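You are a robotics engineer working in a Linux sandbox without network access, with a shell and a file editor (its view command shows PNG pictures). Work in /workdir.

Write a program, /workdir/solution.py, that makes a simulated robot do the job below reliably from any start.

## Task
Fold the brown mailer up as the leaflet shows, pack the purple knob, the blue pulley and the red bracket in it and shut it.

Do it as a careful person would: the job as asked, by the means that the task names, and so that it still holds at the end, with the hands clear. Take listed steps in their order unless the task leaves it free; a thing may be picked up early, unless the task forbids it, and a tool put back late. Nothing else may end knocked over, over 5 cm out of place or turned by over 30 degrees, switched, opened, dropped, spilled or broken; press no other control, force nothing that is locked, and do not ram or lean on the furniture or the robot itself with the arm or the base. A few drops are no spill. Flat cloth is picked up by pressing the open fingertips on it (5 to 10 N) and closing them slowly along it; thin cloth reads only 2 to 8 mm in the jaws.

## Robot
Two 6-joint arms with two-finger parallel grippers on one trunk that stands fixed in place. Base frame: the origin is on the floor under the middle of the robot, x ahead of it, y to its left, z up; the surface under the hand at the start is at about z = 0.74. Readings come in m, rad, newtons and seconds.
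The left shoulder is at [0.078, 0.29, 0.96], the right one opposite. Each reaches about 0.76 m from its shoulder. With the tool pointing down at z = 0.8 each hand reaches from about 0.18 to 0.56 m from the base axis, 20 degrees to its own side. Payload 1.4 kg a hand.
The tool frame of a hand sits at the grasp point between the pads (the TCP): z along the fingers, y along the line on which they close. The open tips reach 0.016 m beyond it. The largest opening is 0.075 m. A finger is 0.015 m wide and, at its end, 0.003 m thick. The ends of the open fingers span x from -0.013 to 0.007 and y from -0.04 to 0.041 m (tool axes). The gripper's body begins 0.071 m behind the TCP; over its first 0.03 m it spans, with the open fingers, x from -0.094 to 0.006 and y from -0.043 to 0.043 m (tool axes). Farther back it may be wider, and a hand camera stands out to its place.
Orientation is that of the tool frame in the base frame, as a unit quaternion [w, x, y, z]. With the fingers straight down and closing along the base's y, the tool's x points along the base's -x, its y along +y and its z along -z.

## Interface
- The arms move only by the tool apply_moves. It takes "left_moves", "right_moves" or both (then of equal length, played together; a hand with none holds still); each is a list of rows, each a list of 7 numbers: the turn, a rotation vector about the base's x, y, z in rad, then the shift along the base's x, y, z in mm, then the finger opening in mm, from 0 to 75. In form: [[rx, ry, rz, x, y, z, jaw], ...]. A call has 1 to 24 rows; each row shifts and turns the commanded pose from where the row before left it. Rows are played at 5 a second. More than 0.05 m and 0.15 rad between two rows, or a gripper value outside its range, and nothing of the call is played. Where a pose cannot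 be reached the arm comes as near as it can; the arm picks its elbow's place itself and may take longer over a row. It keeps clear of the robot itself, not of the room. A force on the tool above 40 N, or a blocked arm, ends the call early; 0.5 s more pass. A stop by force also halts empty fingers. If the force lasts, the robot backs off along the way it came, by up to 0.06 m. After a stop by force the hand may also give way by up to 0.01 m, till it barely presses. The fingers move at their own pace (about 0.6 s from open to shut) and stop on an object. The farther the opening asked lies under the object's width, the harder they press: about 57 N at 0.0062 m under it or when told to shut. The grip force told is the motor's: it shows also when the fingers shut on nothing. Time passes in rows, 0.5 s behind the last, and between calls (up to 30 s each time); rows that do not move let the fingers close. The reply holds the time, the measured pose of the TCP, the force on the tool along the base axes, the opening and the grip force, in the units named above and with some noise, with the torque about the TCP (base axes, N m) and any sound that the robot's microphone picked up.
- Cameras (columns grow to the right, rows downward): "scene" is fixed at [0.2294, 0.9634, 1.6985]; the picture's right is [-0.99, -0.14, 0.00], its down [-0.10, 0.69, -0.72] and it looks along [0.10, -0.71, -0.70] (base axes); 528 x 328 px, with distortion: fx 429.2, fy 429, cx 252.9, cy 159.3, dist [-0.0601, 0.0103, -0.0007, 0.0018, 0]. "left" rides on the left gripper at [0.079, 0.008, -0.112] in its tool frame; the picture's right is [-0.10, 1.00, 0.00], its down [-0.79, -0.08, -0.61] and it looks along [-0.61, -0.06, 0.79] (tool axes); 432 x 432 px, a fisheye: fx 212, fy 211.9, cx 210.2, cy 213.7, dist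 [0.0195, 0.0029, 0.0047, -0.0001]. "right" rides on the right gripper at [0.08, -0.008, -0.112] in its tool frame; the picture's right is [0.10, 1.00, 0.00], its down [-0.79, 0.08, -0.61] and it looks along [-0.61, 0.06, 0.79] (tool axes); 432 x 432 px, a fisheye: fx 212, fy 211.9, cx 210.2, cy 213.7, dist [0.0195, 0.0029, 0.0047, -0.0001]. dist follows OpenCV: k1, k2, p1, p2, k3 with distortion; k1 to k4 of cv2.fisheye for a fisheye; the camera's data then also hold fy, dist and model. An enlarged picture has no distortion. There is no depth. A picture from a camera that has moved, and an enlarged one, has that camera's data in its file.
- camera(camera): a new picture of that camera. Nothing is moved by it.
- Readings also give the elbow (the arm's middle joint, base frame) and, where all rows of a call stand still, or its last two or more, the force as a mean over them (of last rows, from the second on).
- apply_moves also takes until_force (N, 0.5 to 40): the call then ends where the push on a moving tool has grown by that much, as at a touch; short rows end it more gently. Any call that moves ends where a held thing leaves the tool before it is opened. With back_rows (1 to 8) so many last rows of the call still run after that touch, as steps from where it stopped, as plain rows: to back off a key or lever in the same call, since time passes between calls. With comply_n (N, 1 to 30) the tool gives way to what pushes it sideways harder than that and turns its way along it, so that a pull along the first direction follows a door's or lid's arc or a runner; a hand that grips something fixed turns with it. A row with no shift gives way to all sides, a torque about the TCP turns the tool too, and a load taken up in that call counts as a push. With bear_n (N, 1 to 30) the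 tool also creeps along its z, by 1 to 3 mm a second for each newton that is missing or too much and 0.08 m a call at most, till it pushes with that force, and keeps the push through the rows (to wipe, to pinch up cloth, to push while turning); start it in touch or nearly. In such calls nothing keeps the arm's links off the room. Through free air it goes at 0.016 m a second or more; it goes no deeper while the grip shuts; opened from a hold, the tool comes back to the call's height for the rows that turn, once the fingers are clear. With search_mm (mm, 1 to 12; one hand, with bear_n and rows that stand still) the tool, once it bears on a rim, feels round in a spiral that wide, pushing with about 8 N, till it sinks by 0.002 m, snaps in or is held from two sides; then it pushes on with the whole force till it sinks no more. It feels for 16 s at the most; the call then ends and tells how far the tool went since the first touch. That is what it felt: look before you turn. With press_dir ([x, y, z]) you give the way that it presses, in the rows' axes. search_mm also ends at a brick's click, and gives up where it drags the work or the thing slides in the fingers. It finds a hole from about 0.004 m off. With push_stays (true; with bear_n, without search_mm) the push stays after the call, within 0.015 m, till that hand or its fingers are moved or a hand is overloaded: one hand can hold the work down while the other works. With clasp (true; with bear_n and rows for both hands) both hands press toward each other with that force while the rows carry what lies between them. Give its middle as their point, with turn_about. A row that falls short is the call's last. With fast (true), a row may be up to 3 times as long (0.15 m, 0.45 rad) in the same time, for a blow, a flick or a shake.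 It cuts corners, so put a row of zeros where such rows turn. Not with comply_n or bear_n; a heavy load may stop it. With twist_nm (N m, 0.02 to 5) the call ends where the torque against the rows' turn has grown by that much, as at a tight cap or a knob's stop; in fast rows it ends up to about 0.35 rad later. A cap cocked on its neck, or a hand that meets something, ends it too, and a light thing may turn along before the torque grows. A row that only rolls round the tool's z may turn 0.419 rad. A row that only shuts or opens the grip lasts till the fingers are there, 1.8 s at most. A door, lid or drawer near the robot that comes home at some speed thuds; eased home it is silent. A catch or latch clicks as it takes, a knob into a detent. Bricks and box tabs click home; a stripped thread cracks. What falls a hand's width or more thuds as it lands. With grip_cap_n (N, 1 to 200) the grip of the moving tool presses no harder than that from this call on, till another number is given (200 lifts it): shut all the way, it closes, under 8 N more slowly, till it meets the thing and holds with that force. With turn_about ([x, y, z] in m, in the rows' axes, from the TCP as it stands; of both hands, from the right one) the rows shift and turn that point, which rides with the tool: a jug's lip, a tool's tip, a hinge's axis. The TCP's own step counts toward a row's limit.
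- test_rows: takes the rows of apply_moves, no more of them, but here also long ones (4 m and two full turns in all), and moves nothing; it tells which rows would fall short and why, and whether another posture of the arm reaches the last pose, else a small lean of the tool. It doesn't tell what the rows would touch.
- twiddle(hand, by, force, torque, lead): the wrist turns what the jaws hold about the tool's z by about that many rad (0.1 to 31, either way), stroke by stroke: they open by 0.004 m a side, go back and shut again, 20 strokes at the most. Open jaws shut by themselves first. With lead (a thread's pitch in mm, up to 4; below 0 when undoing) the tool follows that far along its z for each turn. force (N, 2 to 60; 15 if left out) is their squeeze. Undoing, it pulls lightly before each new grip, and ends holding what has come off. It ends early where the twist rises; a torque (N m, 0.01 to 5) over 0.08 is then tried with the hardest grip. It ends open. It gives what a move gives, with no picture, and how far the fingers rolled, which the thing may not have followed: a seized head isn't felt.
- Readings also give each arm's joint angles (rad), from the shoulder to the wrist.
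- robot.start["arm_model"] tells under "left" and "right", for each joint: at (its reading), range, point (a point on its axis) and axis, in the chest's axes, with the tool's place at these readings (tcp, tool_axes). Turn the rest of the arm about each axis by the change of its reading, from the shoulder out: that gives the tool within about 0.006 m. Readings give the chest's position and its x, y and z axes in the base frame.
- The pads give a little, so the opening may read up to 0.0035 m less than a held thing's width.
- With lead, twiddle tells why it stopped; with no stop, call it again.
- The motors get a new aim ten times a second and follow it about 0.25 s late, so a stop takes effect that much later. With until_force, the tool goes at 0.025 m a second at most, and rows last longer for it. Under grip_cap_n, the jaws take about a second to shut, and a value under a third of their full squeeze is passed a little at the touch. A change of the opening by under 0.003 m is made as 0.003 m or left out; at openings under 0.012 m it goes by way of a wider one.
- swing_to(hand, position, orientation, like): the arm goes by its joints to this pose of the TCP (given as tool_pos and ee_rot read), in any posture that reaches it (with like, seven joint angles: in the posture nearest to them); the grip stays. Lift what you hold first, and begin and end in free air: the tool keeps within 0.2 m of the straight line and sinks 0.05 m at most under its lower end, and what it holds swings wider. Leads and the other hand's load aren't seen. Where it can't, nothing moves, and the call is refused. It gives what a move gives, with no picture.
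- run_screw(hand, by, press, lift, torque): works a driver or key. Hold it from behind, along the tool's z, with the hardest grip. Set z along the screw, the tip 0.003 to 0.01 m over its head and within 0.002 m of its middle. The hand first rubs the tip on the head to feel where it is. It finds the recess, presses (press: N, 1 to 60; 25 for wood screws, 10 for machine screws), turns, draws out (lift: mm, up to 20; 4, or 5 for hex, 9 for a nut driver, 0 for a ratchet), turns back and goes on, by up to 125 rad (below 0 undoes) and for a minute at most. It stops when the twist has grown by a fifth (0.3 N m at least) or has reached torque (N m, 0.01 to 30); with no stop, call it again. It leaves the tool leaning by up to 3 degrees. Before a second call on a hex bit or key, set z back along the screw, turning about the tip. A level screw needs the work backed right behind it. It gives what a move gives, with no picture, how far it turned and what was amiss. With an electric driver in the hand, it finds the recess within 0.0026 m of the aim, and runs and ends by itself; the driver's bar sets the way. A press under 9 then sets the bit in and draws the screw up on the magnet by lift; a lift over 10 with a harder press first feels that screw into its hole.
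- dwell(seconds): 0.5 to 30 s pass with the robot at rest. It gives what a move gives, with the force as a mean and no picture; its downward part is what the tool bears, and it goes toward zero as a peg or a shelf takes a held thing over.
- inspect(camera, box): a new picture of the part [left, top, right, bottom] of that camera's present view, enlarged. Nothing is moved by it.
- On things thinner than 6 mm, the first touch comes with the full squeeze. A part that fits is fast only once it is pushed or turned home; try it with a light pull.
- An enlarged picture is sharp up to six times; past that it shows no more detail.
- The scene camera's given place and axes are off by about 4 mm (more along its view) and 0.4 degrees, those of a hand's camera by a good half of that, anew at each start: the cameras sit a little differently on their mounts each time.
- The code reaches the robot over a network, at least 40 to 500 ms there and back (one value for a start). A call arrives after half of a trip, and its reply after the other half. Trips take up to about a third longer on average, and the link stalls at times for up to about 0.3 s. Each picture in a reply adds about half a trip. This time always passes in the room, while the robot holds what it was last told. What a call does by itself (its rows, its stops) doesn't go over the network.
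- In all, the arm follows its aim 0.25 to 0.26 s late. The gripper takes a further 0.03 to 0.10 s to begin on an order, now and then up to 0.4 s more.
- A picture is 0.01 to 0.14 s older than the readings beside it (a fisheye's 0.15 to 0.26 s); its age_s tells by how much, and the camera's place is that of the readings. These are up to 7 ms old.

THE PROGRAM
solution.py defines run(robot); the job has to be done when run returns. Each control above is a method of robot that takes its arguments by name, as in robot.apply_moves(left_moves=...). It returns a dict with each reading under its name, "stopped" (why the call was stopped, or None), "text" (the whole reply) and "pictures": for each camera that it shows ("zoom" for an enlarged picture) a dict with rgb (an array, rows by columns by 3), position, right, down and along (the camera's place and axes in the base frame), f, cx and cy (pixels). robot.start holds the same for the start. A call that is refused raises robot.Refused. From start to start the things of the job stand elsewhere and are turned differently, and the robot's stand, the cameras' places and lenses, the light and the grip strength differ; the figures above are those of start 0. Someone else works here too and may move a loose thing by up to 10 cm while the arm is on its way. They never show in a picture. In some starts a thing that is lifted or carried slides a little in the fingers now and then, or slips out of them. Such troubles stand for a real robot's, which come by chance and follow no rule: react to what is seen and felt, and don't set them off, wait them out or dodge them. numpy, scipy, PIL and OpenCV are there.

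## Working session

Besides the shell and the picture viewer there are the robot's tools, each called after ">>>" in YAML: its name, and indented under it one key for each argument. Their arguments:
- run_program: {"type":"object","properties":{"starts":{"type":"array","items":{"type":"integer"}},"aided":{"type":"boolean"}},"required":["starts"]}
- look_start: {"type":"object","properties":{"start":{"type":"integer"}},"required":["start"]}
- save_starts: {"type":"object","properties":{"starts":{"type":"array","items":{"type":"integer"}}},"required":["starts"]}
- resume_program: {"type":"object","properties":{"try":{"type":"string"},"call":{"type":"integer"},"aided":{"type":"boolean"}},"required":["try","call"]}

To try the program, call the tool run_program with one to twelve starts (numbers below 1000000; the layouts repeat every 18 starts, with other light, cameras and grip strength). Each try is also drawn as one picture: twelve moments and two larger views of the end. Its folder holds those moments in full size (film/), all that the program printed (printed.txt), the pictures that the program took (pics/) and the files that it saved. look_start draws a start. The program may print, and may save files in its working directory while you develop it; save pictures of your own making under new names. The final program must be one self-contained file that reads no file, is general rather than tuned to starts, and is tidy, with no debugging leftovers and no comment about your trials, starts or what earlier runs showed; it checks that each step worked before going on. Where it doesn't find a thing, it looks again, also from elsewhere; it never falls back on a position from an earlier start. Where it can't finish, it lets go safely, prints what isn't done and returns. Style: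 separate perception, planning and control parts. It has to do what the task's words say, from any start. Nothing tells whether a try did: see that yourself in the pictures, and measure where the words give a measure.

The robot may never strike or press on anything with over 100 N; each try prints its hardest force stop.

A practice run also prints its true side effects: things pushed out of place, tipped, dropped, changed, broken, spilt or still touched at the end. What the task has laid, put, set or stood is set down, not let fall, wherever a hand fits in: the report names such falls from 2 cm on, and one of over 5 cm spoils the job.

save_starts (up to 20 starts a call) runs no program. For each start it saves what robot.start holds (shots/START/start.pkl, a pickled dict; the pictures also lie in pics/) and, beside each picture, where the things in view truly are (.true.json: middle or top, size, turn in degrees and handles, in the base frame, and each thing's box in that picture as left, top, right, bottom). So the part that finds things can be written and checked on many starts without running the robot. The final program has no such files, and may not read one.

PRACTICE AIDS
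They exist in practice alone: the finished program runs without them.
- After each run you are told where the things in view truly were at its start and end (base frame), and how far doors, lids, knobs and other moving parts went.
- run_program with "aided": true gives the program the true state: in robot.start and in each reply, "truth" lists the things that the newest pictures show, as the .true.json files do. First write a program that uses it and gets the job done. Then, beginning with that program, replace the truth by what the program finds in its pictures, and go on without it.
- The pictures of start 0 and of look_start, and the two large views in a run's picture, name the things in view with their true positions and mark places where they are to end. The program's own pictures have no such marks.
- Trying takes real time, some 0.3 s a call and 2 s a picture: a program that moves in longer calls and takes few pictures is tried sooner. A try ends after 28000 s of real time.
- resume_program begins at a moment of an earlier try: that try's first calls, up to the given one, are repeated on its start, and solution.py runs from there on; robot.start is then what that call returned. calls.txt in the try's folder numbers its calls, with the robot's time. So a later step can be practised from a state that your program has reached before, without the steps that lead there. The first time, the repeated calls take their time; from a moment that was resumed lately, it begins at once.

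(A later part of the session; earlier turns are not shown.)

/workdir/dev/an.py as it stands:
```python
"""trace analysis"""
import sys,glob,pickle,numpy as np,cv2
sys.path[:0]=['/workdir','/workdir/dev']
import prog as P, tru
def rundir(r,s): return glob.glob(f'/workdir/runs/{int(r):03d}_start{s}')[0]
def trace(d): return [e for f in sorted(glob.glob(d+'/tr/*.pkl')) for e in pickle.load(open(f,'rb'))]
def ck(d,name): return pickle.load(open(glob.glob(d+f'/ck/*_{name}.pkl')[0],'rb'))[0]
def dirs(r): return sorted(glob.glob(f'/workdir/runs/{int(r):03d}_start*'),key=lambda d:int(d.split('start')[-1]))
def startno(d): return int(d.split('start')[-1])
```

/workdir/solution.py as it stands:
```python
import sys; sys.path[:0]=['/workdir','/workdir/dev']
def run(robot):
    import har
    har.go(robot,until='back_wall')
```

>>> run_program:
  starts: [698523,84003,1815,3615,5415,7215]
  aided: true

```text
start 698523: the program ran to its end; ended at 243 s after 163 calls; force stops 0; side effects: mailer right dust is still touched; picture: runs/092_start698523/film.png
truly, at the start (base frame, m): brown mailer middle [0.252, 0.252, 0.741], turned -72.0 degrees; purple knob middle [0.203, 0.532, 0.75], turned 65.0 degrees; brown mailer inside top [0.256, 0.253, 0.743], turned -72.0 degrees; blue pulley middle [0.42, 0.09, 0.75], turned 65.0 degrees; red bracket middle [0.35, -0.079, 0.75], turned 15.0 degrees; brown mailer right inner wall middle [0.31, 0.069, 0.741], turned to 0.0 degrees (shut 90.0, open 0.0); brown mailer left back ear middle [0.3, 0.396, 0.741], turned to 0.0 degrees (shut 90.0, open 0.0); brown mailer right wall top middle [0.301, 0.1, 0.741], turned to 0.0 degrees (shut 90.0, open 0.0); brown mailer left outer wall middle [0.213, 0.373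, 0.741], turned to 0.0 degrees (shut 90.0, open 0.0); brown mailer left wall top middle [0.203, 0.404, 0.741], turned to 0.0 degrees (shut 90.0, open 0.0); brown mailer right outer wall middle [0.291, 0.13, 0.741], turned to 0.0 degrees (shut 90.0, open 0.0); brown mailer right front ear middle [0.204, 0.108, 0.741], turned to -0.0 degrees (shut 90.0, open 0.0); brown mailer left inner wall middle [0.194, 0.435, 0.741], turned to 0.0 degrees (shut 90.0, open 0.0); brown mailer left lid wing middle [0.391, 0.41, 0.741], turned to 0.0 degrees (shut 90.0, open 0.0); brown mailer back wall middle [0.338, 0.279, 0.741], turned to -0.0 degrees (shut 90.0, open 0.0); mailer leaflet middle [0.479, 0.54, 0.873], turned -28.0 degrees
truly, at the end (base frame, m): brown mailer middle [0.397, 0.16, 0.742], turned -94.0 degrees; purple knob middle [0.605, 0.282, 0.75], turned 64.0 degrees; brown mailer inside top [0.401, 0.159, 0.744], turned -94.0 degrees; blue pulley middle [0.34, 0.475, 0.75], turned 124.0 degrees; brown mailer right lid wing middle [0.452, 0.046, 0.861], turned to 1.7 degrees (shut 90.0, open 0.0); brown mailer right back ear middle [0.458, 0.034, 0.769], turned to -16.9 degrees (shut 90.0, open 0.0); crank middle [0.507, -0.003, 0.766], turned 135.0 degrees; brown mailer lid middle [0.46, 0.154, 0.86], turned to -0.3 degrees (shut 90.0, open 0.0); brown mailer right outer wall middle [0.388, 0.032, 0.742], turned to 0.5 degrees (shut 90.0, open 0.0); brown mailer right wall top middle [0.386, 0.0, 0.742], turned to 0.0 degrees (shut 90.0, open 0.0); spool pinion middle [0.546, 0.057, 0.774], turned -45.0 degrees; brown mailer right inner wall middle [0.383, -0.032, 0.742], turned to -0.0 degrees (shut 90.0, open 0.0); brown mailer tuck flap middle [0.462,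 0.154, 0.946], turned to 0.0 degrees (shut 90.0, open 0.0); brown mailer back wall middle [0.459, 0.155, 0.772], turned to 89.1 degrees (shut 90.0, open 0.0); crank gear middle [0.595, 0.007, 0.783], turned -45.0 degrees; brown mailer left lid wing middle [0.468, 0.262, 0.862], turned to 0.1 degrees (shut 90.0, open 0.0)
truly, parts that move: brown mailer right inner wall turns from 90 (shut) to 0 (open) degrees: 0 at the start, 0 to 0 on the way, -0 at the end; brown mailer left back ear turns from 90 (shut) to 0 (open) degrees: 0 at the start, -34.9 to 0.2 on the way, -18.5 at the end; brown mailer right wall top turns from 90 (shut) to 0 (open) degrees: 0 at the start, 0 to 0 on the way, 0 at the end; brown mailer left outer wall turns from 90 (shut) to 0 (open) degrees: 0 at the start, 0 to 0.3 on the way, 0 at the end; brown mailer left wall top turns from 90 (shut) to 0 (open) degrees: 0 at the start, 0 to 0 on the way, -0 at the end; brown mailer right outer wall turns from 90 (shut) to 0 (open) degrees: 0 at the start, 0 to 0.5 on the way, 0.5 at the end; brown mailer right front ear turns from 90 (shut) to 0 (open) degrees: -0 at the start, -0 to -0 on the way, 0 at the end; brown mailer left inner wall turns from 90 (shut) to 0 (open) degrees: 0 at the start, 0 to 0 on the way, -0 at the end
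t 242.2 calls 163 cpu 23

start 84003: the program ran to its end; ended at 232 s after 140 calls; force stops 0; side effects: mailer right dust is still touched; picture: runs/092_start84003/film.png
truly, at the start (base frame, m): brown mailer middle [0.252, 0.252, 0.741], turned -72.0 degrees; purple knob middle [0.203, 0.532, 0.75], turned 65.0 degrees; brown mailer inside top [0.256, 0.253, 0.743], turned -72.0 degrees; blue pulley middle [0.42, 0.09, 0.75], turned 65.0 degrees; red bracket middle [0.35, -0.079, 0.75], turned 15.0 degrees; brown mailer right inner wall middle [0.31, 0.069, 0.741], turned to 0.0 degrees (shut 90.0, open 0.0); brown mailer right wall top middle [0.301, 0.1, 0.741], turned to 0.0 degrees (shut 90.0, open 0.0); brown mailer left outer wall middle [0.213, 0.373, 0.741], turned to 0.0 degrees (shut 90.0, open 0.0); brown mailer left back ear middle [0.3, 0.396, 0.741], turned to 0.0 degrees (shut 90.0, open 0.0); brown mailer left wall top middle [0.203, 0.404, 0.741], turned to 0.0 degrees (shut 90.0, open 0.0); brown mailer right front ear middle [0.204, 0.108, 0.741], turned to -0.0 degrees (shut 90.0, open 0.0); brown mailer right outer wall middle [0.291, 0.13, 0.741], turned to 0.0 degrees (shut 90.0, open 0.0); brown mailer left inner wall middle [0.194, 0.435, 0.741], turned to 0.0 degrees (shut 90.0, open 0.0); brown mailer back wall middle [0.338, 0.279, 0.741], turned to -0.0 degrees (shut 90.0, open 0.0); brown mailer left front ear middle [0.13, 0.341, 0.741], turned to -0.0 degrees (shut 90.0, open 0.0); brown mailer left lid wing middle [0.391, 0.41, 0.741], turned to 0.0 degrees (shut 90.0, open 0.0)
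truly, at the end (base frame, m): brown mailer middle [0.37, 0.11, 0.746], turned -93.0 degrees; purple knob middle [0.599, 0.288, 0.75], turned 64.0 degrees; brown mailer inside top [0.374, 0.109, 0.747], turned -93.0 degrees; blue pulley middle [0.339, 0.465, 0.75], turned 125.0 degrees; brown mailer right lid wing middle [0.425, -0.007, 0.86], turned to 4.3 degrees (shut 90.0, open 0.0); brown mailer right back ear middle [0.433, -0.016, 0.768], turned to -17.7 degrees (shut 90.0, open 0.0); crank middle [0.506, -0.003, 0.766], turned 135.0 degrees; brown mailer lid middle [0.432, 0.101, 0.864], turned to -0.5 degrees (shut 90.0, open 0.0); brown mailer right outer wall middle [0.363, -0.018, 0.742], turned to 2.5 degrees (shut 90.0, open 0.0); brown mailer right wall top middle [0.361, -0.05, 0.742], turned to 0.1 degrees (shut 90.0, open 0.0); brown mailer right inner wall middle [0.359, -0.082, 0.742], turned to 0.0 degrees (shut 90.0, open 0.0); brown mailer tuck flap middle [0.434, 0.097, 0.949], turned to 0.0 degrees (shut 90.0, open 0.0); brown mailer left lid wing middle [0.438, 0.209, 0.87], turned to 0.1 degrees (shut 90.0, open 0.0); brown mailer back wall middle [0.431, 0.105, 0.775], turned to 89.4 degrees (shut 90.0, open 0.0); spool pinion middle [0.546, 0.057, 0.774], turned -45.0 degrees; spacer tube middle [0.57, -0.066, 0.763], turned -45.0 degrees
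truly, parts that move: brown mailer right inner wall turns from 90 (shut) to 0 (open) degrees: 0 at the start, 0 to 0 on the way, 0 at the end; brown mailer right wall top turns from 90 (shut) to 0 (open) degrees: 0 at the start, 0 to 0.1 on the way, 0.1 at the end; brown mailer left outer wall turns from 90 (shut) to 0 (open) degrees: 0 at the start, 0 to 0.2 on the way, 0 at the end; brown mailer left back ear turns from 90 (shut) to 0 (open) degrees: 0 at the start, -36.3 to 0.1 on the way, -19.8 at the end; brown mailer left wall top turns from 90 (shut) to 0 (open) degrees: 0 at the start, 0 to 0 on the way, 0 at the end; brown mailer right front ear turns from 90 (shut) to 0 (open) degrees: -0 at the start, -0 to -0 on the way, 0 at the end; brown mailer right outer wall turns from 90 (shut) to 0 (open) degrees: 0 at the start, 0 to 2.5 on the way, 2.5 at the end; brown mailer left inner wall turns from 90 (shut) to 0 (open) degrees: 0 at the start, 0 to 0 on the way, 0 at the end
t 231.3 calls 140 cpu 17

start 1815: the program ran to its end; ended at 215 s after 159 calls; force stops 0; side effects: mailer right dust is still touched; picture: runs/092_start1815/film.png
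truly, at the start (base frame, m): brown mailer middle [0.252, 0.252, 0.741], turned -72.0 degrees; purple knob middle [0.203, 0.532, 0.75], turned 65.0 degrees; brown mailer inside top [0.256, 0.253, 0.743], turned -72.0 degrees; blue pulley middle [0.42, 0.09, 0.75], turned 65.0 degrees; red bracket middle [0.35, -0.079, 0.75], turned 15.0 degrees; brown mailer right inner wall middle [0.31, 0.069, 0.741], turned to 0.0 degrees (shut 90.0, open 0.0); brown mailer right wall top middle [0.301, 0.1, 0.741], turned to 0.0 degrees (shut 90.0, open 0.0); brown mailer right outer wall middle [0.291, 0.13, 0.741], turned to 0.0 degrees (shut 90.0, open 0.0); brown mailer right front ear middle [0.204, 0.108, 0.741], turned to -0.0 degrees (shut 90.0, open 0.0); brown mailer back wall middle [0.338, 0.279, 0.741], turned to -0.0 degrees (shut 90.0, open 0.0); brown mailer right back ear middle [0.374, 0.163, 0.741], turned to 0.0 degrees (shut 90.0, open 0.0); brown mailer left outer wall middle [0.213, 0.373, 0.741], turned to 0.0 degrees (shut 90.0, open 0.0); brown mailer left back ear middle [0.3, 0.396, 0.741], turned to 0.0 degrees (shut 90.0, open 0.0); brown mailer front wall middle [0.166, 0.224, 0.741], turned to 0.0 degrees (shut 90.0, open 0.0); brown mailer left wall top middle [0.203, 0.404, 0.741], turned to 0.0 degrees (shut 90.0, open 0.0); brown mailer lid middle [0.423, 0.306, 0.741], turned to -0.0 degrees (shut 90.0, open 0.0)
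truly, at the end (base frame, m): brown mailer middle [0.368, 0.108, 0.749], turned -93.0 degrees; purple knob middle [0.598, 0.288, 0.75], turned 64.0 degrees; brown mailer inside top [0.372, 0.108, 0.75], turned -93.0 degrees; blue pulley middle [0.337, 0.464, 0.75], turned 124.0 degrees; brown mailer right lid wing middle [0.422, -0.01, 0.861], turned to 5.2 degrees (shut 90.0, open 0.0); brown mailer right back ear middle [0.43, -0.018, 0.769], turned to -16.3 degrees (shut 90.0, open 0.0); brown mailer right outer wall middle [0.361, -0.019, 0.742], turned to 2.7 degrees (shut 90.0, open 0.0); brown mailer lid middle [0.43, 0.097, 0.867], turned to -0.3 degrees (shut 90.0, open 0.0); brown mailer right wall top middle [0.359, -0.051, 0.742], turned to 0.3 degrees (shut 90.0, open 0.0); crank middle [0.506, -0.003, 0.766], turned 135.0 degrees; brown mailer right inner wall middle [0.357, -0.083, 0.742], turned to 0.1 degrees (shut 90.0, open 0.0); brown mailer left lid wing middle [0.436, 0.205, 0.874], turned to 0.1 degrees (shut 90.0, open 0.0); brown mailer tuck flap middle [0.431, 0.092, 0.952], turned to 0.0 degrees (shut 90.0, open 0.0); brown mailer back wall middle [0.429, 0.103, 0.778], turned to 89.4 degrees (shut 90.0, open 0.0); spool pinion middle [0.546, 0.057, 0.774], turned -45.0 degrees; spacer tube middle [0.57, -0.066, 0.763], turned -45.0 degrees
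truly, parts that move: brown mailer right inner wall turns from 90 (shut) to 0 (open) degrees: 0 at the start, 0 to 0.1 on the way, 0.1 at the end; brown mailer right wall top turns from 90 (shut) to 0 (open) degrees: 0 at the start, 0 to 0.3 on the way, 0.3 at the end; brown mailer right outer wall turns from 90 (shut) to 0 (open) degrees: 0 at the start, 0 to 2.8 on the way, 2.7 at the end; brown mailer right front ear turns from 90 (shut) to 0 (open) degrees: -0 at the start, -0 to -0 on the way, 0 at the end; brown mailer back wall turns from 90 (shut) to 0 (open) degrees: -0 at the start, -0 to 149.6 on the way, 89.4 at the end; brown mailer right back ear turns from 90 (shut) to 0 (open) degrees: 0 at the start, -34.2 to 0 on the way, -16.3 at the end; brown mailer left outer wall turns from 90 (shut) to 0 (open) degrees: 0 at the start, 0 to 0.5 on the way, 0 at the end; brown mailer left back ear turns from 90 (shut) to 0 (open) degrees: 0 at the start, -34.2 to 0.2 on the way, -19.3 at the end
t 215.0 calls 159 cpu 22

start 3615: the program ran to its end; ended at 215 s after 160 calls; force stops 0; side effects: mailer right dust is still touched; picture: runs/092_start3615/film.png
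truly, at the start (base frame, m): brown mailer middle [0.252, 0.252, 0.741], turned -72.0 degrees; purple knob middle [0.203, 0.532, 0.75], turned 65.0 degrees; brown mailer inside top [0.256, 0.253, 0.743], turned -72.0 degrees; blue pulley middle [0.42, 0.09, 0.75], turned 65.0 degrees; red bracket middle [0.35, -0.079, 0.75], turned 15.0 degrees; brown mailer right inner wall middle [0.31, 0.069, 0.741], turned to 0.0 degrees (shut 90.0, open 0.0); brown mailer right wall top middle [0.301, 0.1, 0.741], turned to 0.0 degrees (shut 90.0, open 0.0); brown mailer right outer wall middle [0.291, 0.13, 0.741], turned to 0.0 degrees (shut 90.0, open 0.0); brown mailer right front ear middle [0.204, 0.108, 0.741], turned to -0.0 degrees (shut 90.0, open 0.0); brown mailer right back ear middle [0.374, 0.163, 0.741], turned to 0.0 degrees (shut 90.0, open 0.0); brown mailer left back ear middle [0.3, 0.396, 0.741], turned to 0.0 degrees (shut 90.0, open 0.0); brown mailer left outer wall middle [0.213, 0.373, 0.741], turned to 0.0 degrees (shut 90.0, open 0.0); brown mailer left wall top middle [0.203, 0.404, 0.741], turned to 0.0 degrees (shut 90.0, open 0.0); brown mailer left inner wall middle [0.194, 0.435, 0.741], turned to 0.0 degrees (shut 90.0, open 0.0); brown mailer left lid wing middle [0.391, 0.41, 0.741], turned to 0.0 degrees (shut 90.0, open 0.0); brown mailer back wall middle [0.338, 0.279, 0.741], turned to -0.0 degrees (shut 90.0, open 0.0)
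truly, at the end (base frame, m): brown mailer middle [0.377, 0.106, 0.748], turned -93.0 degrees; purple knob middle [0.605, 0.293, 0.75], turned 83.0 degrees; brown mailer inside top [0.381, 0.105, 0.749], turned -93.0 degrees; blue pulley middle [0.327, 0.476, 0.75], turned 124.0 degrees; brown mailer right lid wing middle [0.431, -0.012, 0.861], turned to 6.0 degrees (shut 90.0, open 0.0); brown mailer right back ear middle [0.442, -0.02, 0.769], turned to -19.9 degrees (shut 90.0, open 0.0); crank middle [0.506, -0.003, 0.766], turned 135.0 degrees; brown mailer lid middle [0.439, 0.096, 0.865], turned to -0.7 degrees (shut 90.0, open 0.0); brown mailer right outer wall middle [0.371, -0.021, 0.742], turned to 2.7 degrees (shut 90.0, open 0.0); brown mailer right wall top middle [0.369, -0.054, 0.742], turned to 0.4 degrees (shut 90.0, open 0.0); brown mailer right inner wall middle [0.367, -0.086, 0.742], turned to 0.2 degrees (shut 90.0, open 0.0); brown mailer tuck flap middle [0.44, 0.091, 0.951], turned to 0.0 degrees (shut 90.0, open 0.0); brown mailer left lid wing middle [0.445, 0.204, 0.873], turned to 0.1 degrees (shut 90.0, open 0.0); brown mailer back wall middle [0.439, 0.101, 0.777], turned to 90.1 degrees (shut 90.0, open 0.0); spool pinion middle [0.546, 0.057, 0.774], turned -45.0 degrees; spacer tube middle [0.57, -0.066, 0.763], turned -45.0 degrees
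truly, parts that move: brown mailer right inner wall turns from 90 (shut) to 0 (open) degrees: 0 at the start, 0 to 0.2 on the way, 0.2 at the end; brown mailer right wall top turns from 90 (shut) to 0 (open) degrees: 0 at the start, 0 to 0.4 on the way, 0.4 at the end; brown mailer right outer wall turns from 90 (shut) to 0 (open) degrees: 0 at the start, 0 to 2.8 on the way, 2.7 at the end; brown mailer right front ear turns from 90 (shut) to 0 (open) degrees: -0 at the start, -0 to -0 on the way, 0 at the end; brown mailer right back ear turns from 90 (shut) to 0 (open) degrees: 0 at the start, -41.3 to 0 on the way, -19.9 at the end; brown mailer left back ear turns from 90 (shut) to 0 (open) degrees: 0 at the start, -41.3 to 0.1 on the way, -22.3 at the end; brown mailer left outer wall turns from 90 (shut) to 0 (open) degrees: 0 at the start, 0 to 0.2 on the way, 0 at the end; brown mailer left wall top turns from 90 (shut) to 0 (open) degrees: 0 at the start, 0 to 0 on the way, 0 at the end
t 214.5 calls 160 cpu 22

start 5415: the program ran to its end; ended at 269 s after 185 calls; force stops 0; side effects: mailer right dust is still touched; picture: runs/092_start5415/film.png
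truly, at the start (base frame, m): brown mailer middle [0.252, 0.252, 0.741], turned -72.0 degrees; purple knob middle [0.203, 0.532, 0.75], turned 65.0 degrees; brown mailer inside top [0.256, 0.253, 0.743], turned -72.0 degrees; blue pulley middle [0.42, 0.09, 0.75], turned 65.0 degrees; red bracket middle [0.35, -0.079, 0.75], turned 15.0 degrees; brown mailer right inner wall middle [0.31, 0.069, 0.741], turned to 0.0 degrees (shut 90.0, open 0.0); brown mailer left outer wall middle [0.213, 0.373, 0.741], turned to 0.0 degrees (shut 90.0, open 0.0); brown mailer back wall middle [0.338, 0.279, 0.741], turned to -0.0 degrees (shut 90.0, open 0.0); brown mailer right wall top middle [0.301, 0.1, 0.741], turned to 0.0 degrees (shut 90.0, open 0.0); brown mailer left back ear middle [0.3, 0.396, 0.741], turned to 0.0 degrees (shut 90.0, open 0.0); brown mailer right front ear middle [0.204, 0.108, 0.741], turned to -0.0 degrees (shut 90.0, open 0.0); brown mailer right outer wall middle [0.291, 0.13, 0.741], turned to 0.0 degrees (shut 90.0, open 0.0); brown mailer left wall top middle [0.203, 0.404, 0.741], turned to 0.0 degrees (shut 90.0, open 0.0); brown mailer front wall middle [0.166, 0.224, 0.741], turned to 0.0 degrees (shut 90.0, open 0.0); brown mailer left front ear middle [0.13, 0.341, 0.741], turned to -0.0 degrees (shut 90.0, open 0.0); brown mailer left inner wall middle [0.194, 0.435, 0.741], turned to 0.0 degrees (shut 90.0, open 0.0)
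truly, at the end (base frame, m): brown mailer middle [0.394, 0.097, 0.746], turned -94.0 degrees; purple knob middle [0.607, 0.289, 0.75], turned 85.0 degrees; brown mailer inside top [0.398, 0.097, 0.748], turned -94.0 degrees; blue pulley middle [0.33, 0.467, 0.75], turned 124.0 degrees; brown mailer right lid wing middle [0.447, -0.02, 0.862], turned to 3.9 degrees (shut 90.0, open 0.0); brown mailer right back ear middle [0.454, -0.03, 0.77], turned to -15.4 degrees (shut 90.0, open 0.0); crank middle [0.509, -0.001, 0.766], turned 126.0 degrees; brown mailer right outer wall middle [0.385, -0.03, 0.742], turned to 2.1 degrees (shut 90.0, open 0.0); brown mailer lid middle [0.456, 0.088, 0.865], turned to -0.4 degrees (shut 90.0, open 0.0); brown mailer right wall top middle [0.382, -0.062, 0.742], turned to 0.1 degrees (shut 90.0, open 0.0); brown mailer right inner wall middle [0.38, -0.094, 0.742], turned to 0.0 degrees (shut 90.0, open 0.0); brown mailer tuck flap middle [0.458, 0.084, 0.95], turned to -1.1 degrees (shut 90.0, open 0.0); brown mailer left lid wing middle [0.464, 0.196, 0.871], turned to 0.1 degrees (shut 90.0, open 0.0); spacer tube middle [0.57, -0.066, 0.763], turned -45.0 degrees; brown mailer back wall middle [0.455, 0.091, 0.776], turned to 88.7 degrees (shut 90.0, open 0.0); bearing plate middle [0.523, -0.141, 0.744], turned -45.0 degrees
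truly, parts that move: brown mailer right inner wall turns from 90 (shut) to 0 (open) degrees: 0 at the start, 0 to 0 on the way, 0 at the end; brown mailer left outer wall turns from 90 (shut) to 0 (open) degrees: 0 at the start, 0 to 0.5 on the way, 0 at the end; brown mailer back wall turns from 90 (shut) to 0 (open) degrees: -0 at the start, -0 to 149.1 on the way, 88.7 at the end; brown mailer right wall top turns from 90 (shut) to 0 (open) degrees: 0 at the start, 0 to 0.1 on the way, 0.1 at the end; brown mailer left back ear turns from 90 (shut) to 0 (open) degrees: 0 at the start, -32.5 to 0.1 on the way, -17.2 at the end; brown mailer right front ear turns from 90 (shut) to 0 (open) degrees: -0 at the start, -0 to -0 on the way, 0 at the end; brown mailer right outer wall turns from 90 (shut) to 0 (open) degrees: 0 at the start, 0 to 2.1 on the way, 2.1 at the end; brown mailer left wall top turns from 90 (shut) to 0 (open) degrees: 0 at the start, 0 to 0 on the way, 0 at the end
While folding the back wall: the right hand missed the wing: it closed to 0.0 mm
t 268.4 calls 185 cpu 24

start 7215: the program ran to its end; ended at 287 s after 181 calls; force stops 0; side effects: mailer right dust is still touched; picture: runs/092_start7215/film.png
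truly, at the start (base frame, m): brown mailer middle [0.252, 0.252, 0.741], turned -72.0 degrees; purple knob middle [0.203, 0.532, 0.75], turned 65.0 degrees; brown mailer inside top [0.256, 0.253, 0.743], turned -72.0 degrees; blue pulley middle [0.42, 0.09, 0.75], turned 65.0 degrees; red bracket middle [0.35, -0.079, 0.75], turned 15.0 degrees; brown mailer right inner wall middle [0.31, 0.069, 0.741], turned to 0.0 degrees (shut 90.0, open 0.0); brown mailer right wall top middle [0.301, 0.1, 0.741], turned to 0.0 degrees (shut 90.0, open 0.0); brown mailer right front ear middle [0.204, 0.108, 0.741], turned to -0.0 degrees (shut 90.0, open 0.0); brown mailer right outer wall middle [0.291, 0.13, 0.741], turned to 0.0 degrees (shut 90.0, open 0.0); brown mailer back wall middle [0.338, 0.279, 0.741], turned to -0.0 degrees (shut 90.0, open 0.0); brown mailer right back ear middle [0.374, 0.163, 0.741], turned to 0.0 degrees (shut 90.0, open 0.0); brown mailer left outer wall middle [0.213, 0.373, 0.741], turned to 0.0 degrees (shut 90.0, open 0.0); brown mailer left back ear middle [0.3, 0.396, 0.741], turned to 0.0 degrees (shut 90.0, open 0.0); brown mailer front wall middle [0.166, 0.224, 0.741], turned to 0.0 degrees (shut 90.0, open 0.0); brown mailer left wall top middle [0.203, 0.404, 0.741], turned to 0.0 degrees (shut 90.0, open 0.0); brown mailer left front ear middle [0.13, 0.341, 0.741], turned to -0.0 degrees (shut 90.0, open 0.0)
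truly, at the end (base frame, m): brown mailer middle [0.376, 0.131, 0.746], turned -93.0 degrees; purple knob middle [0.6, 0.287, 0.75], turned 62.0 degrees; brown mailer inside top [0.38, 0.131, 0.747], turned -93.0 degrees; blue pulley middle [0.313, 0.475, 0.75], turned 124.0 degrees; brown mailer right lid wing middle [0.432, 0.015, 0.861], turned to 3.3 degrees (shut 90.0, open 0.0); brown mailer right back ear middle [0.442, 0.006, 0.768], turned to -21.9 degrees (shut 90.0, open 0.0); crank middle [0.506, -0.003, 0.766], turned 135.0 degrees; brown mailer right outer wall middle [0.37, 0.004, 0.742], turned to 2.2 degrees (shut 90.0, open 0.0); brown mailer lid middle [0.439, 0.123, 0.864], turned to 0.0 degrees (shut 90.0, open 0.0); brown mailer right wall top middle [0.368, -0.028, 0.742], turned to 0.2 degrees (shut 90.0, open 0.0); brown mailer right inner wall middle [0.366, -0.06, 0.742], turned to 0.0 degrees (shut 90.0, open 0.0); brown mailer tuck flap middle [0.44, 0.119, 0.949], turned to 0.0 degrees (shut 90.0, open 0.0); brown mailer back wall middle [0.438, 0.127, 0.775], turned to 89.1 degrees (shut 90.0, open 0.0); spool pinion middle [0.546, 0.057, 0.774], turned -45.0 degrees; brown mailer left lid wing middle [0.444, 0.231, 0.87], turned to 0.1 degrees (shut 90.0, open 0.0); spacer tube middle [0.57, -0.066, 0.763], turned -45.0 degrees
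truly, parts that move: brown mailer right inner wall turns from 90 (shut) to 0 (open) degrees: 0 at the start, 0 to 0 on the way, 0 at the end; brown mailer right wall top turns from 90 (shut) to 0 (open) degrees: 0 at the start, 0 to 0.2 on the way, 0.2 at the end; brown mailer right front ear turns from 90 (shut) to 0 (open) degrees: -0 at the start, -0 to -0 on the way, 0 at the end; brown mailer right outer wall turns from 90 (shut) to 0 (open) degrees: 0 at the start, 0 to 2.2 on the way, 2.2 at the end; brown mailer back wall turns from 90 (shut) to 0 (open) degrees: -0 at the start, -0 to 151.8 on the way, 89.1 at the end; brown mailer right back ear turns from 90 (shut) to 0 (open) degrees: 0 at the start, -43.4 to 0 on the way, -21.9 at the end; brown mailer left outer wall turns from 90 (shut) to 0 (open) degrees: 0 at the start, 0 to 0.1 on the way, 0 at the end; brown mailer left back ear turns from 90 (shut) to 0 (open) degrees: 0 at the start, -43.4 to 0.1 on the way, -22.7 at the end
While folding the back wall: the right hand missed the wing: it closed to 0.0 mm
t 286.0 calls 181 cpu 24
```

```bash
cd /workdir && cp dev/validated_091.py solution.py; for s in 5415 7215 1815 3615 84003 698523; do echo == $s; python3 dev/pt.py 92 $s 0 400 | grep -A200 "STEP making room" | grep -E "pry_wing|SETBACK|withdraw|take_stock|bring_to|fall short" | cut -c1-170 | head -$([ $s = 5415 -o $s = 7215 ] && echo 22 || echo 7); done
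```

```text
== 5415
108 147s pry_wing:1672 T(252,252,18) d[7,-14,0,0,0,0] |L e0,-1,0 r0 w0.0 |R e1,3,4 r11 w46.3
110 147s LOOK pry_wing:1674 T(252,252,18) d[8,-14,0,0,0,0] fit 215 0.90
112 151s pry_wing:1683 T(252,252,18) d[8,-14,0,0,0,0] |L e-3,1,-2 r1 w0.0 |R e-2,-1,2 r15 w46.3
114 155s pry_wing:1688 T(252,252,18) d[8,-14,0,0,0,0] |L e-3,1,-2 r1 w0.0 |R e-1,1,-2 r16 w46.3
118 162s pry_wing:1691 T(255,251,20) d[11,-16,0,0,0,2] |R e10,-24,-9 r4 w0.0
   # 118 SETBACK Setback('the right hand missed the wing: it closed to 0.0 mm')
120 165s withdraw:1510 T(256,252,21) d[12,-15,0,0,0,3] |L e-4,-7,7 r2 w29.7 |R e14,-14,3 r2 w30.2
124 167s withdraw:1511 T(256,252,21) d[12,-15,1,0,0,3] |L e1,-2,2 r1 w30.1 |R e1,-1,-3 r0 w30.1
126 170s take_stock:1528 T(256,252,21) d[12,-15,1,0,0,3] |L e0,-1,-1 r0 w30.1 |R e0,1,-1 r0 w30.1
128 170s LOOK take_stock:1528 T(256,252,21) d[7,-15,1,0,0,0] fit 243 0.99
130 176s pry_wing:1672 T(256,252,21) d[7,-14,1,0,0,0] |L e0,-1,-1 r0 w0.0 |R e3,2,2 r14 w47.2
132 176s LOOK pry_wing:1674 T(256,252,21) d[5,-13,1,0,0,0] fit 224 0.99
134 180s pry_wing:1683 T(256,252,21) d[5,-13,0,0,0,0] |L e-3,2,-3 r1 w0.0 |R e-2,0,4 r19 w47.0
136 184s pry_wing:1688 T(257,252,21) d[6,-14,0,0,0,0] wR4/17 |L e-3,3,-2 r1 w0.0 |R e-2,-1,-6 r18 w44.8
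140 192s pry_wing:1691 T(257,252,21) d[6,-14,1,0,0,1] wR35 |R e1,-2,4 r0 w2.2
144 199s bring_to_place:1706 T(257,253,21) d[6,-13,0,0,0,1] |L e-7,3,0 r2 w0.0 |R e2,-1,4 r0 w2.0
146 202s bring_to_place:1711 T(257,252,21) d[6,-14,0,0,0,1] B59/65 L10/6 wR24/10 |R e7,-5,-2 r3 w2.2
149 213s bring_to_place:1713 T(257,252,21) d[6,-14,0,0,0,1] B46/50 |R e2,-5,-2 r1 w2.2
151 216s bring_to_place:1715 T(256,255,20) d[6,-10,1,0,-1,-1] L7 wR21 |L e1,0,1 r1 w0.0 |R e1,-5,-1 r1 w2.2
153 221s bring_to_place:1719 T(379,100,-5) d[-1,0,1,0,-1,0] |L e0,0,-1 r0 w0.0 |R e-5,0,-3 r1 w2.2
154 221s LOOK bring_to_place:1721 T(379,100,-5) d[11,-9,0,0,-1,0] fit 138 0.99
156 224s bring_to_place:1719 T(396,93,-5) d[16,-6,5,0,-3,0] |L e0,0,-1 r0 w0.0 |R e-2,2,3 r1 w2.2
== 7215
106 156s pry_wing:1672 T(252,252,18) d[1,-5,0,0,0,2] |L e0,-1,0 r0 w0.0 |R e-2,2,-1 r10 w46.2
108 156s LOOK pry_wing:1674 T(252,252,18) d[1,-5,0,0,0,2] fit 225 0.95
110 161s pry_wing:1683 T(252,252,18) d[1,-5,0,0,0,2] |L e-4,1,-2 r1 w0.0 |R e-4,0,2 r15 w46.0
112 166s pry_wing:1688 T(252,252,18) d[1,-5,0,0,0,2] |L e-4,2,-2 r1 w0.0 |R e0,-1,-1 r16 w46.2
116 174s pry_wing:1691 T(253,252,18) d[2,-5,0,0,0,2] |R e2,3,2 r1 w0.0
   # 116 SETBACK Setback('the right hand missed the wing: it closed to 0.0 mm')
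118 177s withdraw:1510 T(254,253,18) d[3,-5,1,0,0,2] |L e-6,-10,6 r3 w29.6 |R e2,5,5 r1 w29.8
122 180s withdraw:1511 T(253,253,18) d[3,-5,1,0,0,2] |L e0,-3,2 r1 w29.8 |R e-1,1,-1 r0 w30.0
124 184s take_stock:1528 T(253,253,18) d[2,-5,1,0,0,2] |L e0,0,0 r0 w29.8 |R e1,0,-1 r0 w30.0
126 184s LOOK take_stock:1528 T(253,253,18) d[2,-5,1,0,0,1] fit 235 0.96
128 189s pry_wing:1672 T(253,253,18) d[2,-5,1,0,0,1] |L e1,-1,0 r0 w0.0 |R e3,2,5 r12 w46.0
130 189s LOOK pry_wing:1674 T(253,253,18) d[0,-5,1,0,0,2] fit 225 0.97
132 194s pry_wing:1683 T(253,253,18) d[0,-5,0,0,0,2] |L e-4,2,-3 r1 w0.0 |R e0,0,3 r16 w45.8
134 199s pry_wing:1688 T(254,252,18) d[0,-5,0,0,0,2] wR9/17 |L e-4,2,-2 r1 w0.0 |R e0,0,-1 r16 w46.0
138 207s pry_wing:1691 T(254,252,18) d[1,-5,0,0,0,2] wR35 |R e-1,0,2 r1 w2.1
142 214s bring_to_place:1706 T(255,253,18) d[1,-5,0,0,0,2] |L e-6,2,0 r1 w0.0 |R e-1,0,2 r1 w2.1
144 218s bring_to_place:1711 T(255,253,18) d[1,-5,0,0,0,2] B64/68 L8 wR22/10 |R e6,-3,-4 r2 w2.1
147 229s bring_to_place:1713 T(255,253,18) d[1,-5,0,0,0,2] B50 |R e0,-4,-4 r1 w2.1
149 232s bring_to_place:1715 T(253,255,17) d[1,-2,1,0,-1,1] |L e-1,0,3 r1 w0.0 |R e0,-4,-3 r1 w2.1
151 237s bring_to_place:1719 T(377,127,-3) d[-4,6,1,0,-1,2] |L e0,1,0 r0 w0.0 |R e-6,0,-5 r2 w2.1
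152 237s LOOK bring_to_place:1721 T(377,127,-3) d[6,0,0,0,0,2] fit 134 0.96
   # 153 test_rows stop None heard None left hand would fall short: row 16 (row 16: the arm would meet the robot's body; short by 0.003 m and 0.017 rad; no clear posture 
== 1815
106 131s pry_wing:1672 T(252,252,18) d[-4,-12,0,0,0,0] |L e0,1,1 r0 w0.0 |R e-2,4,2 r10 w46.2
108 131s LOOK pry_wing:1674 T(252,252,18) d[-3,-12,0,0,0,0] fit 223 0.93
110 135s pry_wing:1683 T(252,252,18) d[-3,-12,0,0,0,0] |L e-4,2,-2 r1 w0.0 |R e-3,-1,2 r15 w46.2
112 139s pry_wing:1688 T(252,252,18) d[-3,-13,0,0,0,0] wR7/17 |L e-4,3,-2 r1 w0.0 |R e-3,-5,-7 r15 w46.2
116 146s pry_wing:1691 T(252,252,18) d[-3,-13,0,0,0,0] wR35 |R e-3,0,0 r1 w2.1
120 152s bring_to_place:1706 T(253,253,18) d[-2,-12,0,0,0,0] |L e-7,2,1 r2 w0.0 |R e-3,0,0 r1 w2.1
122 156s bring_to_place:1711 T(253,253,18) d[-2,-12,0,0,0,0] B66 L6 wR22/10 |R e4,-2,-6 r2 w2.1
== 3615
108 130s pry_wing:1672 T(252,252,18) d[7,-7,0,0,0,0] |L e0,0,0 r0 w0.0 |R e-1,-2,-2 r10 w46.4
110 130s LOOK pry_wing:1674 T(252,252,18) d[8,-8,0,0,0,0] fit 222 0.94
112 134s pry_wing:1683 T(252,252,18) d[8,-8,0,0,0,0] |L e-3,3,-3 r1 w0.0 |R e1,0,3 r16 w46.4
114 138s pry_wing:1688 T(252,252,18) d[8,-8,0,0,0,0] wR6/17 |L e-3,3,-2 r1 w0.0 |R e2,-1,1 r16 w46.4
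118 145s pry_wing:1691 T(252,252,18) d[8,-8,0,0,0,0] wR35 |R e-1,0,1 r1 w2.2
122 152s bring_to_place:1706 T(253,253,18) d[8,-7,0,0,0,0] |L e-7,4,-1 r2 w0.0 |R e-1,0,1 r1 w2.2
124 155s bring_to_place:1711 T(253,253,18) d[8,-7,0,0,0,0] B62 L7 wR23/10 |R e5,-3,-4 r2 w2.2
== 84003
88 133s pry_wing:1672 T(252,252,18) d[-2,-14,0,0,0,0] |L e1,1,-1 r0 w0.0 |R e1,3,3 r11 w46.1
90 133s LOOK pry_wing:1674 T(252,252,18) d[-2,-15,0,0,0,0] fit 225 0.96
92 138s pry_wing:1683 T(252,252,18) d[-2,-15,0,0,0,0] |L e-3,3,-3 r1 w0.0 |R e-1,0,3 r16 w46.1
94 143s pry_wing:1688 T(252,252,18) d[-2,-15,0,0,0,1] wR5/17 |L e-3,3,-3 r1 w0.0 |R e-3,-2,-5 r15 w46.1
98 151s pry_wing:1691 T(252,252,18) d[-2,-15,0,0,0,1] wR35 |R e-1,-1,2 r0 w2.1
102 158s bring_to_place:1706 T(253,253,18) d[-2,-14,0,0,0,1] |L e-6,2,0 r1 w0.0 |R e0,-1,3 r0 w2.1
104 162s bring_to_place:1711 T(253,252,18) d[-2,-14,0,0,0,1] B62/66 L8 wR22/10 |R e7,-4,-3 r2 w2.1
== 698523
108 148s pry_wing:1672 T(252,252,18) d[6,-8,0,0,0,2] |L e-1,-2,-1 r0 w0.0 |R e1,4,4 r10 w46.1
110 148s LOOK pry_wing:1674 T(252,252,18) d[7,-8,0,0,0,2] fit 230 0.97
112 153s pry_wing:1683 T(252,252,18) d[7,-8,0,0,0,2] |L e-5,1,-3 r1 w0.0 |R e-2,0,3 r15 w46.0
114 157s pry_wing:1688 T(252,252,18) d[7,-8,0,0,0,2] wR5/17 |L e-5,2,-3 r1 w0.0 |R e3,3,9 r16 w46.1
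118 165s pry_wing:1691 T(252,252,18) d[7,-8,0,0,0,2] wR35 |R e1,-1,2 r0 w2.1
122 172s bring_to_place:1706 T(253,253,18) d[8,-7,0,0,0,2] |L e-9,2,-1 r2 w0.0 |R e2,-1,3 r0 w2.1
124 176s bring_to_place:1711 T(253,253,18) d[8,-7,0,0,0,2] B61/65 L8 wR23/10 |R e8,-4,-4 r3 w2.2
```

View /workdir/runs/092_start5415/film.png

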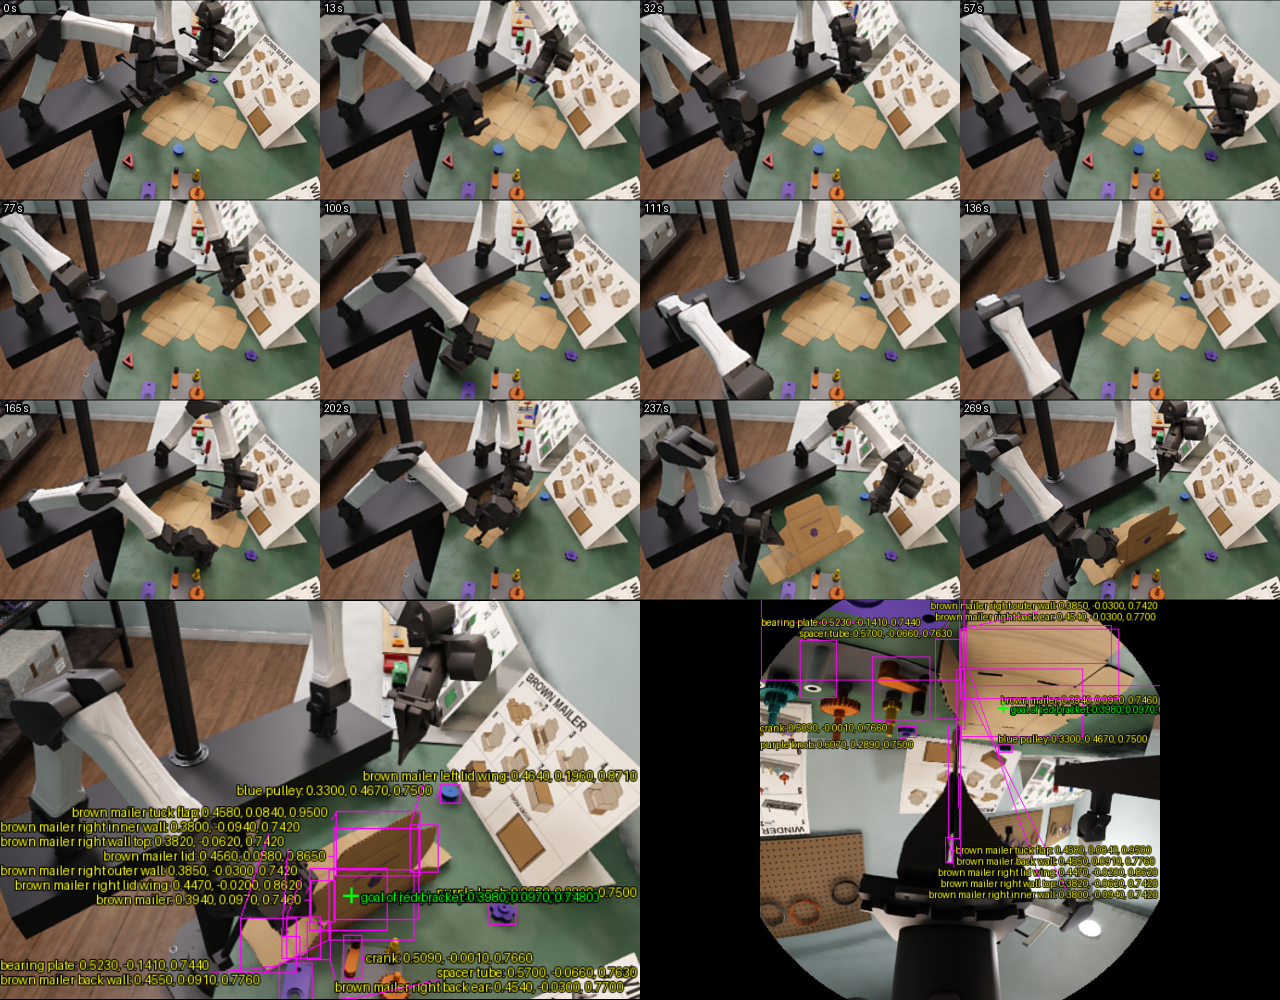

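```bash
cd /workdir && cmp solution.py dev/validated_091.py && echo same && wc -l solution.py src/*.py && ls runs | tail -15
```

```text
same
  2495 solution.py
   133 src/1_geometry.py
   270 src/2_models.py
   361 src/3_perception.py
   271 src/4_control.py
   395 src/5_planning.py
   212 src/6_bench.py
   746 src/7_steps.py
   107 src/9_job.py
  4990 total
091_start476298
091_start520986
091_start543225
091_start550871
091_start698523
091_start802210
091_start808468
091_start877527
091_start924523
092_start1815
092_start3615
092_start5415
092_start698523
092_start7215
092_start84003
```

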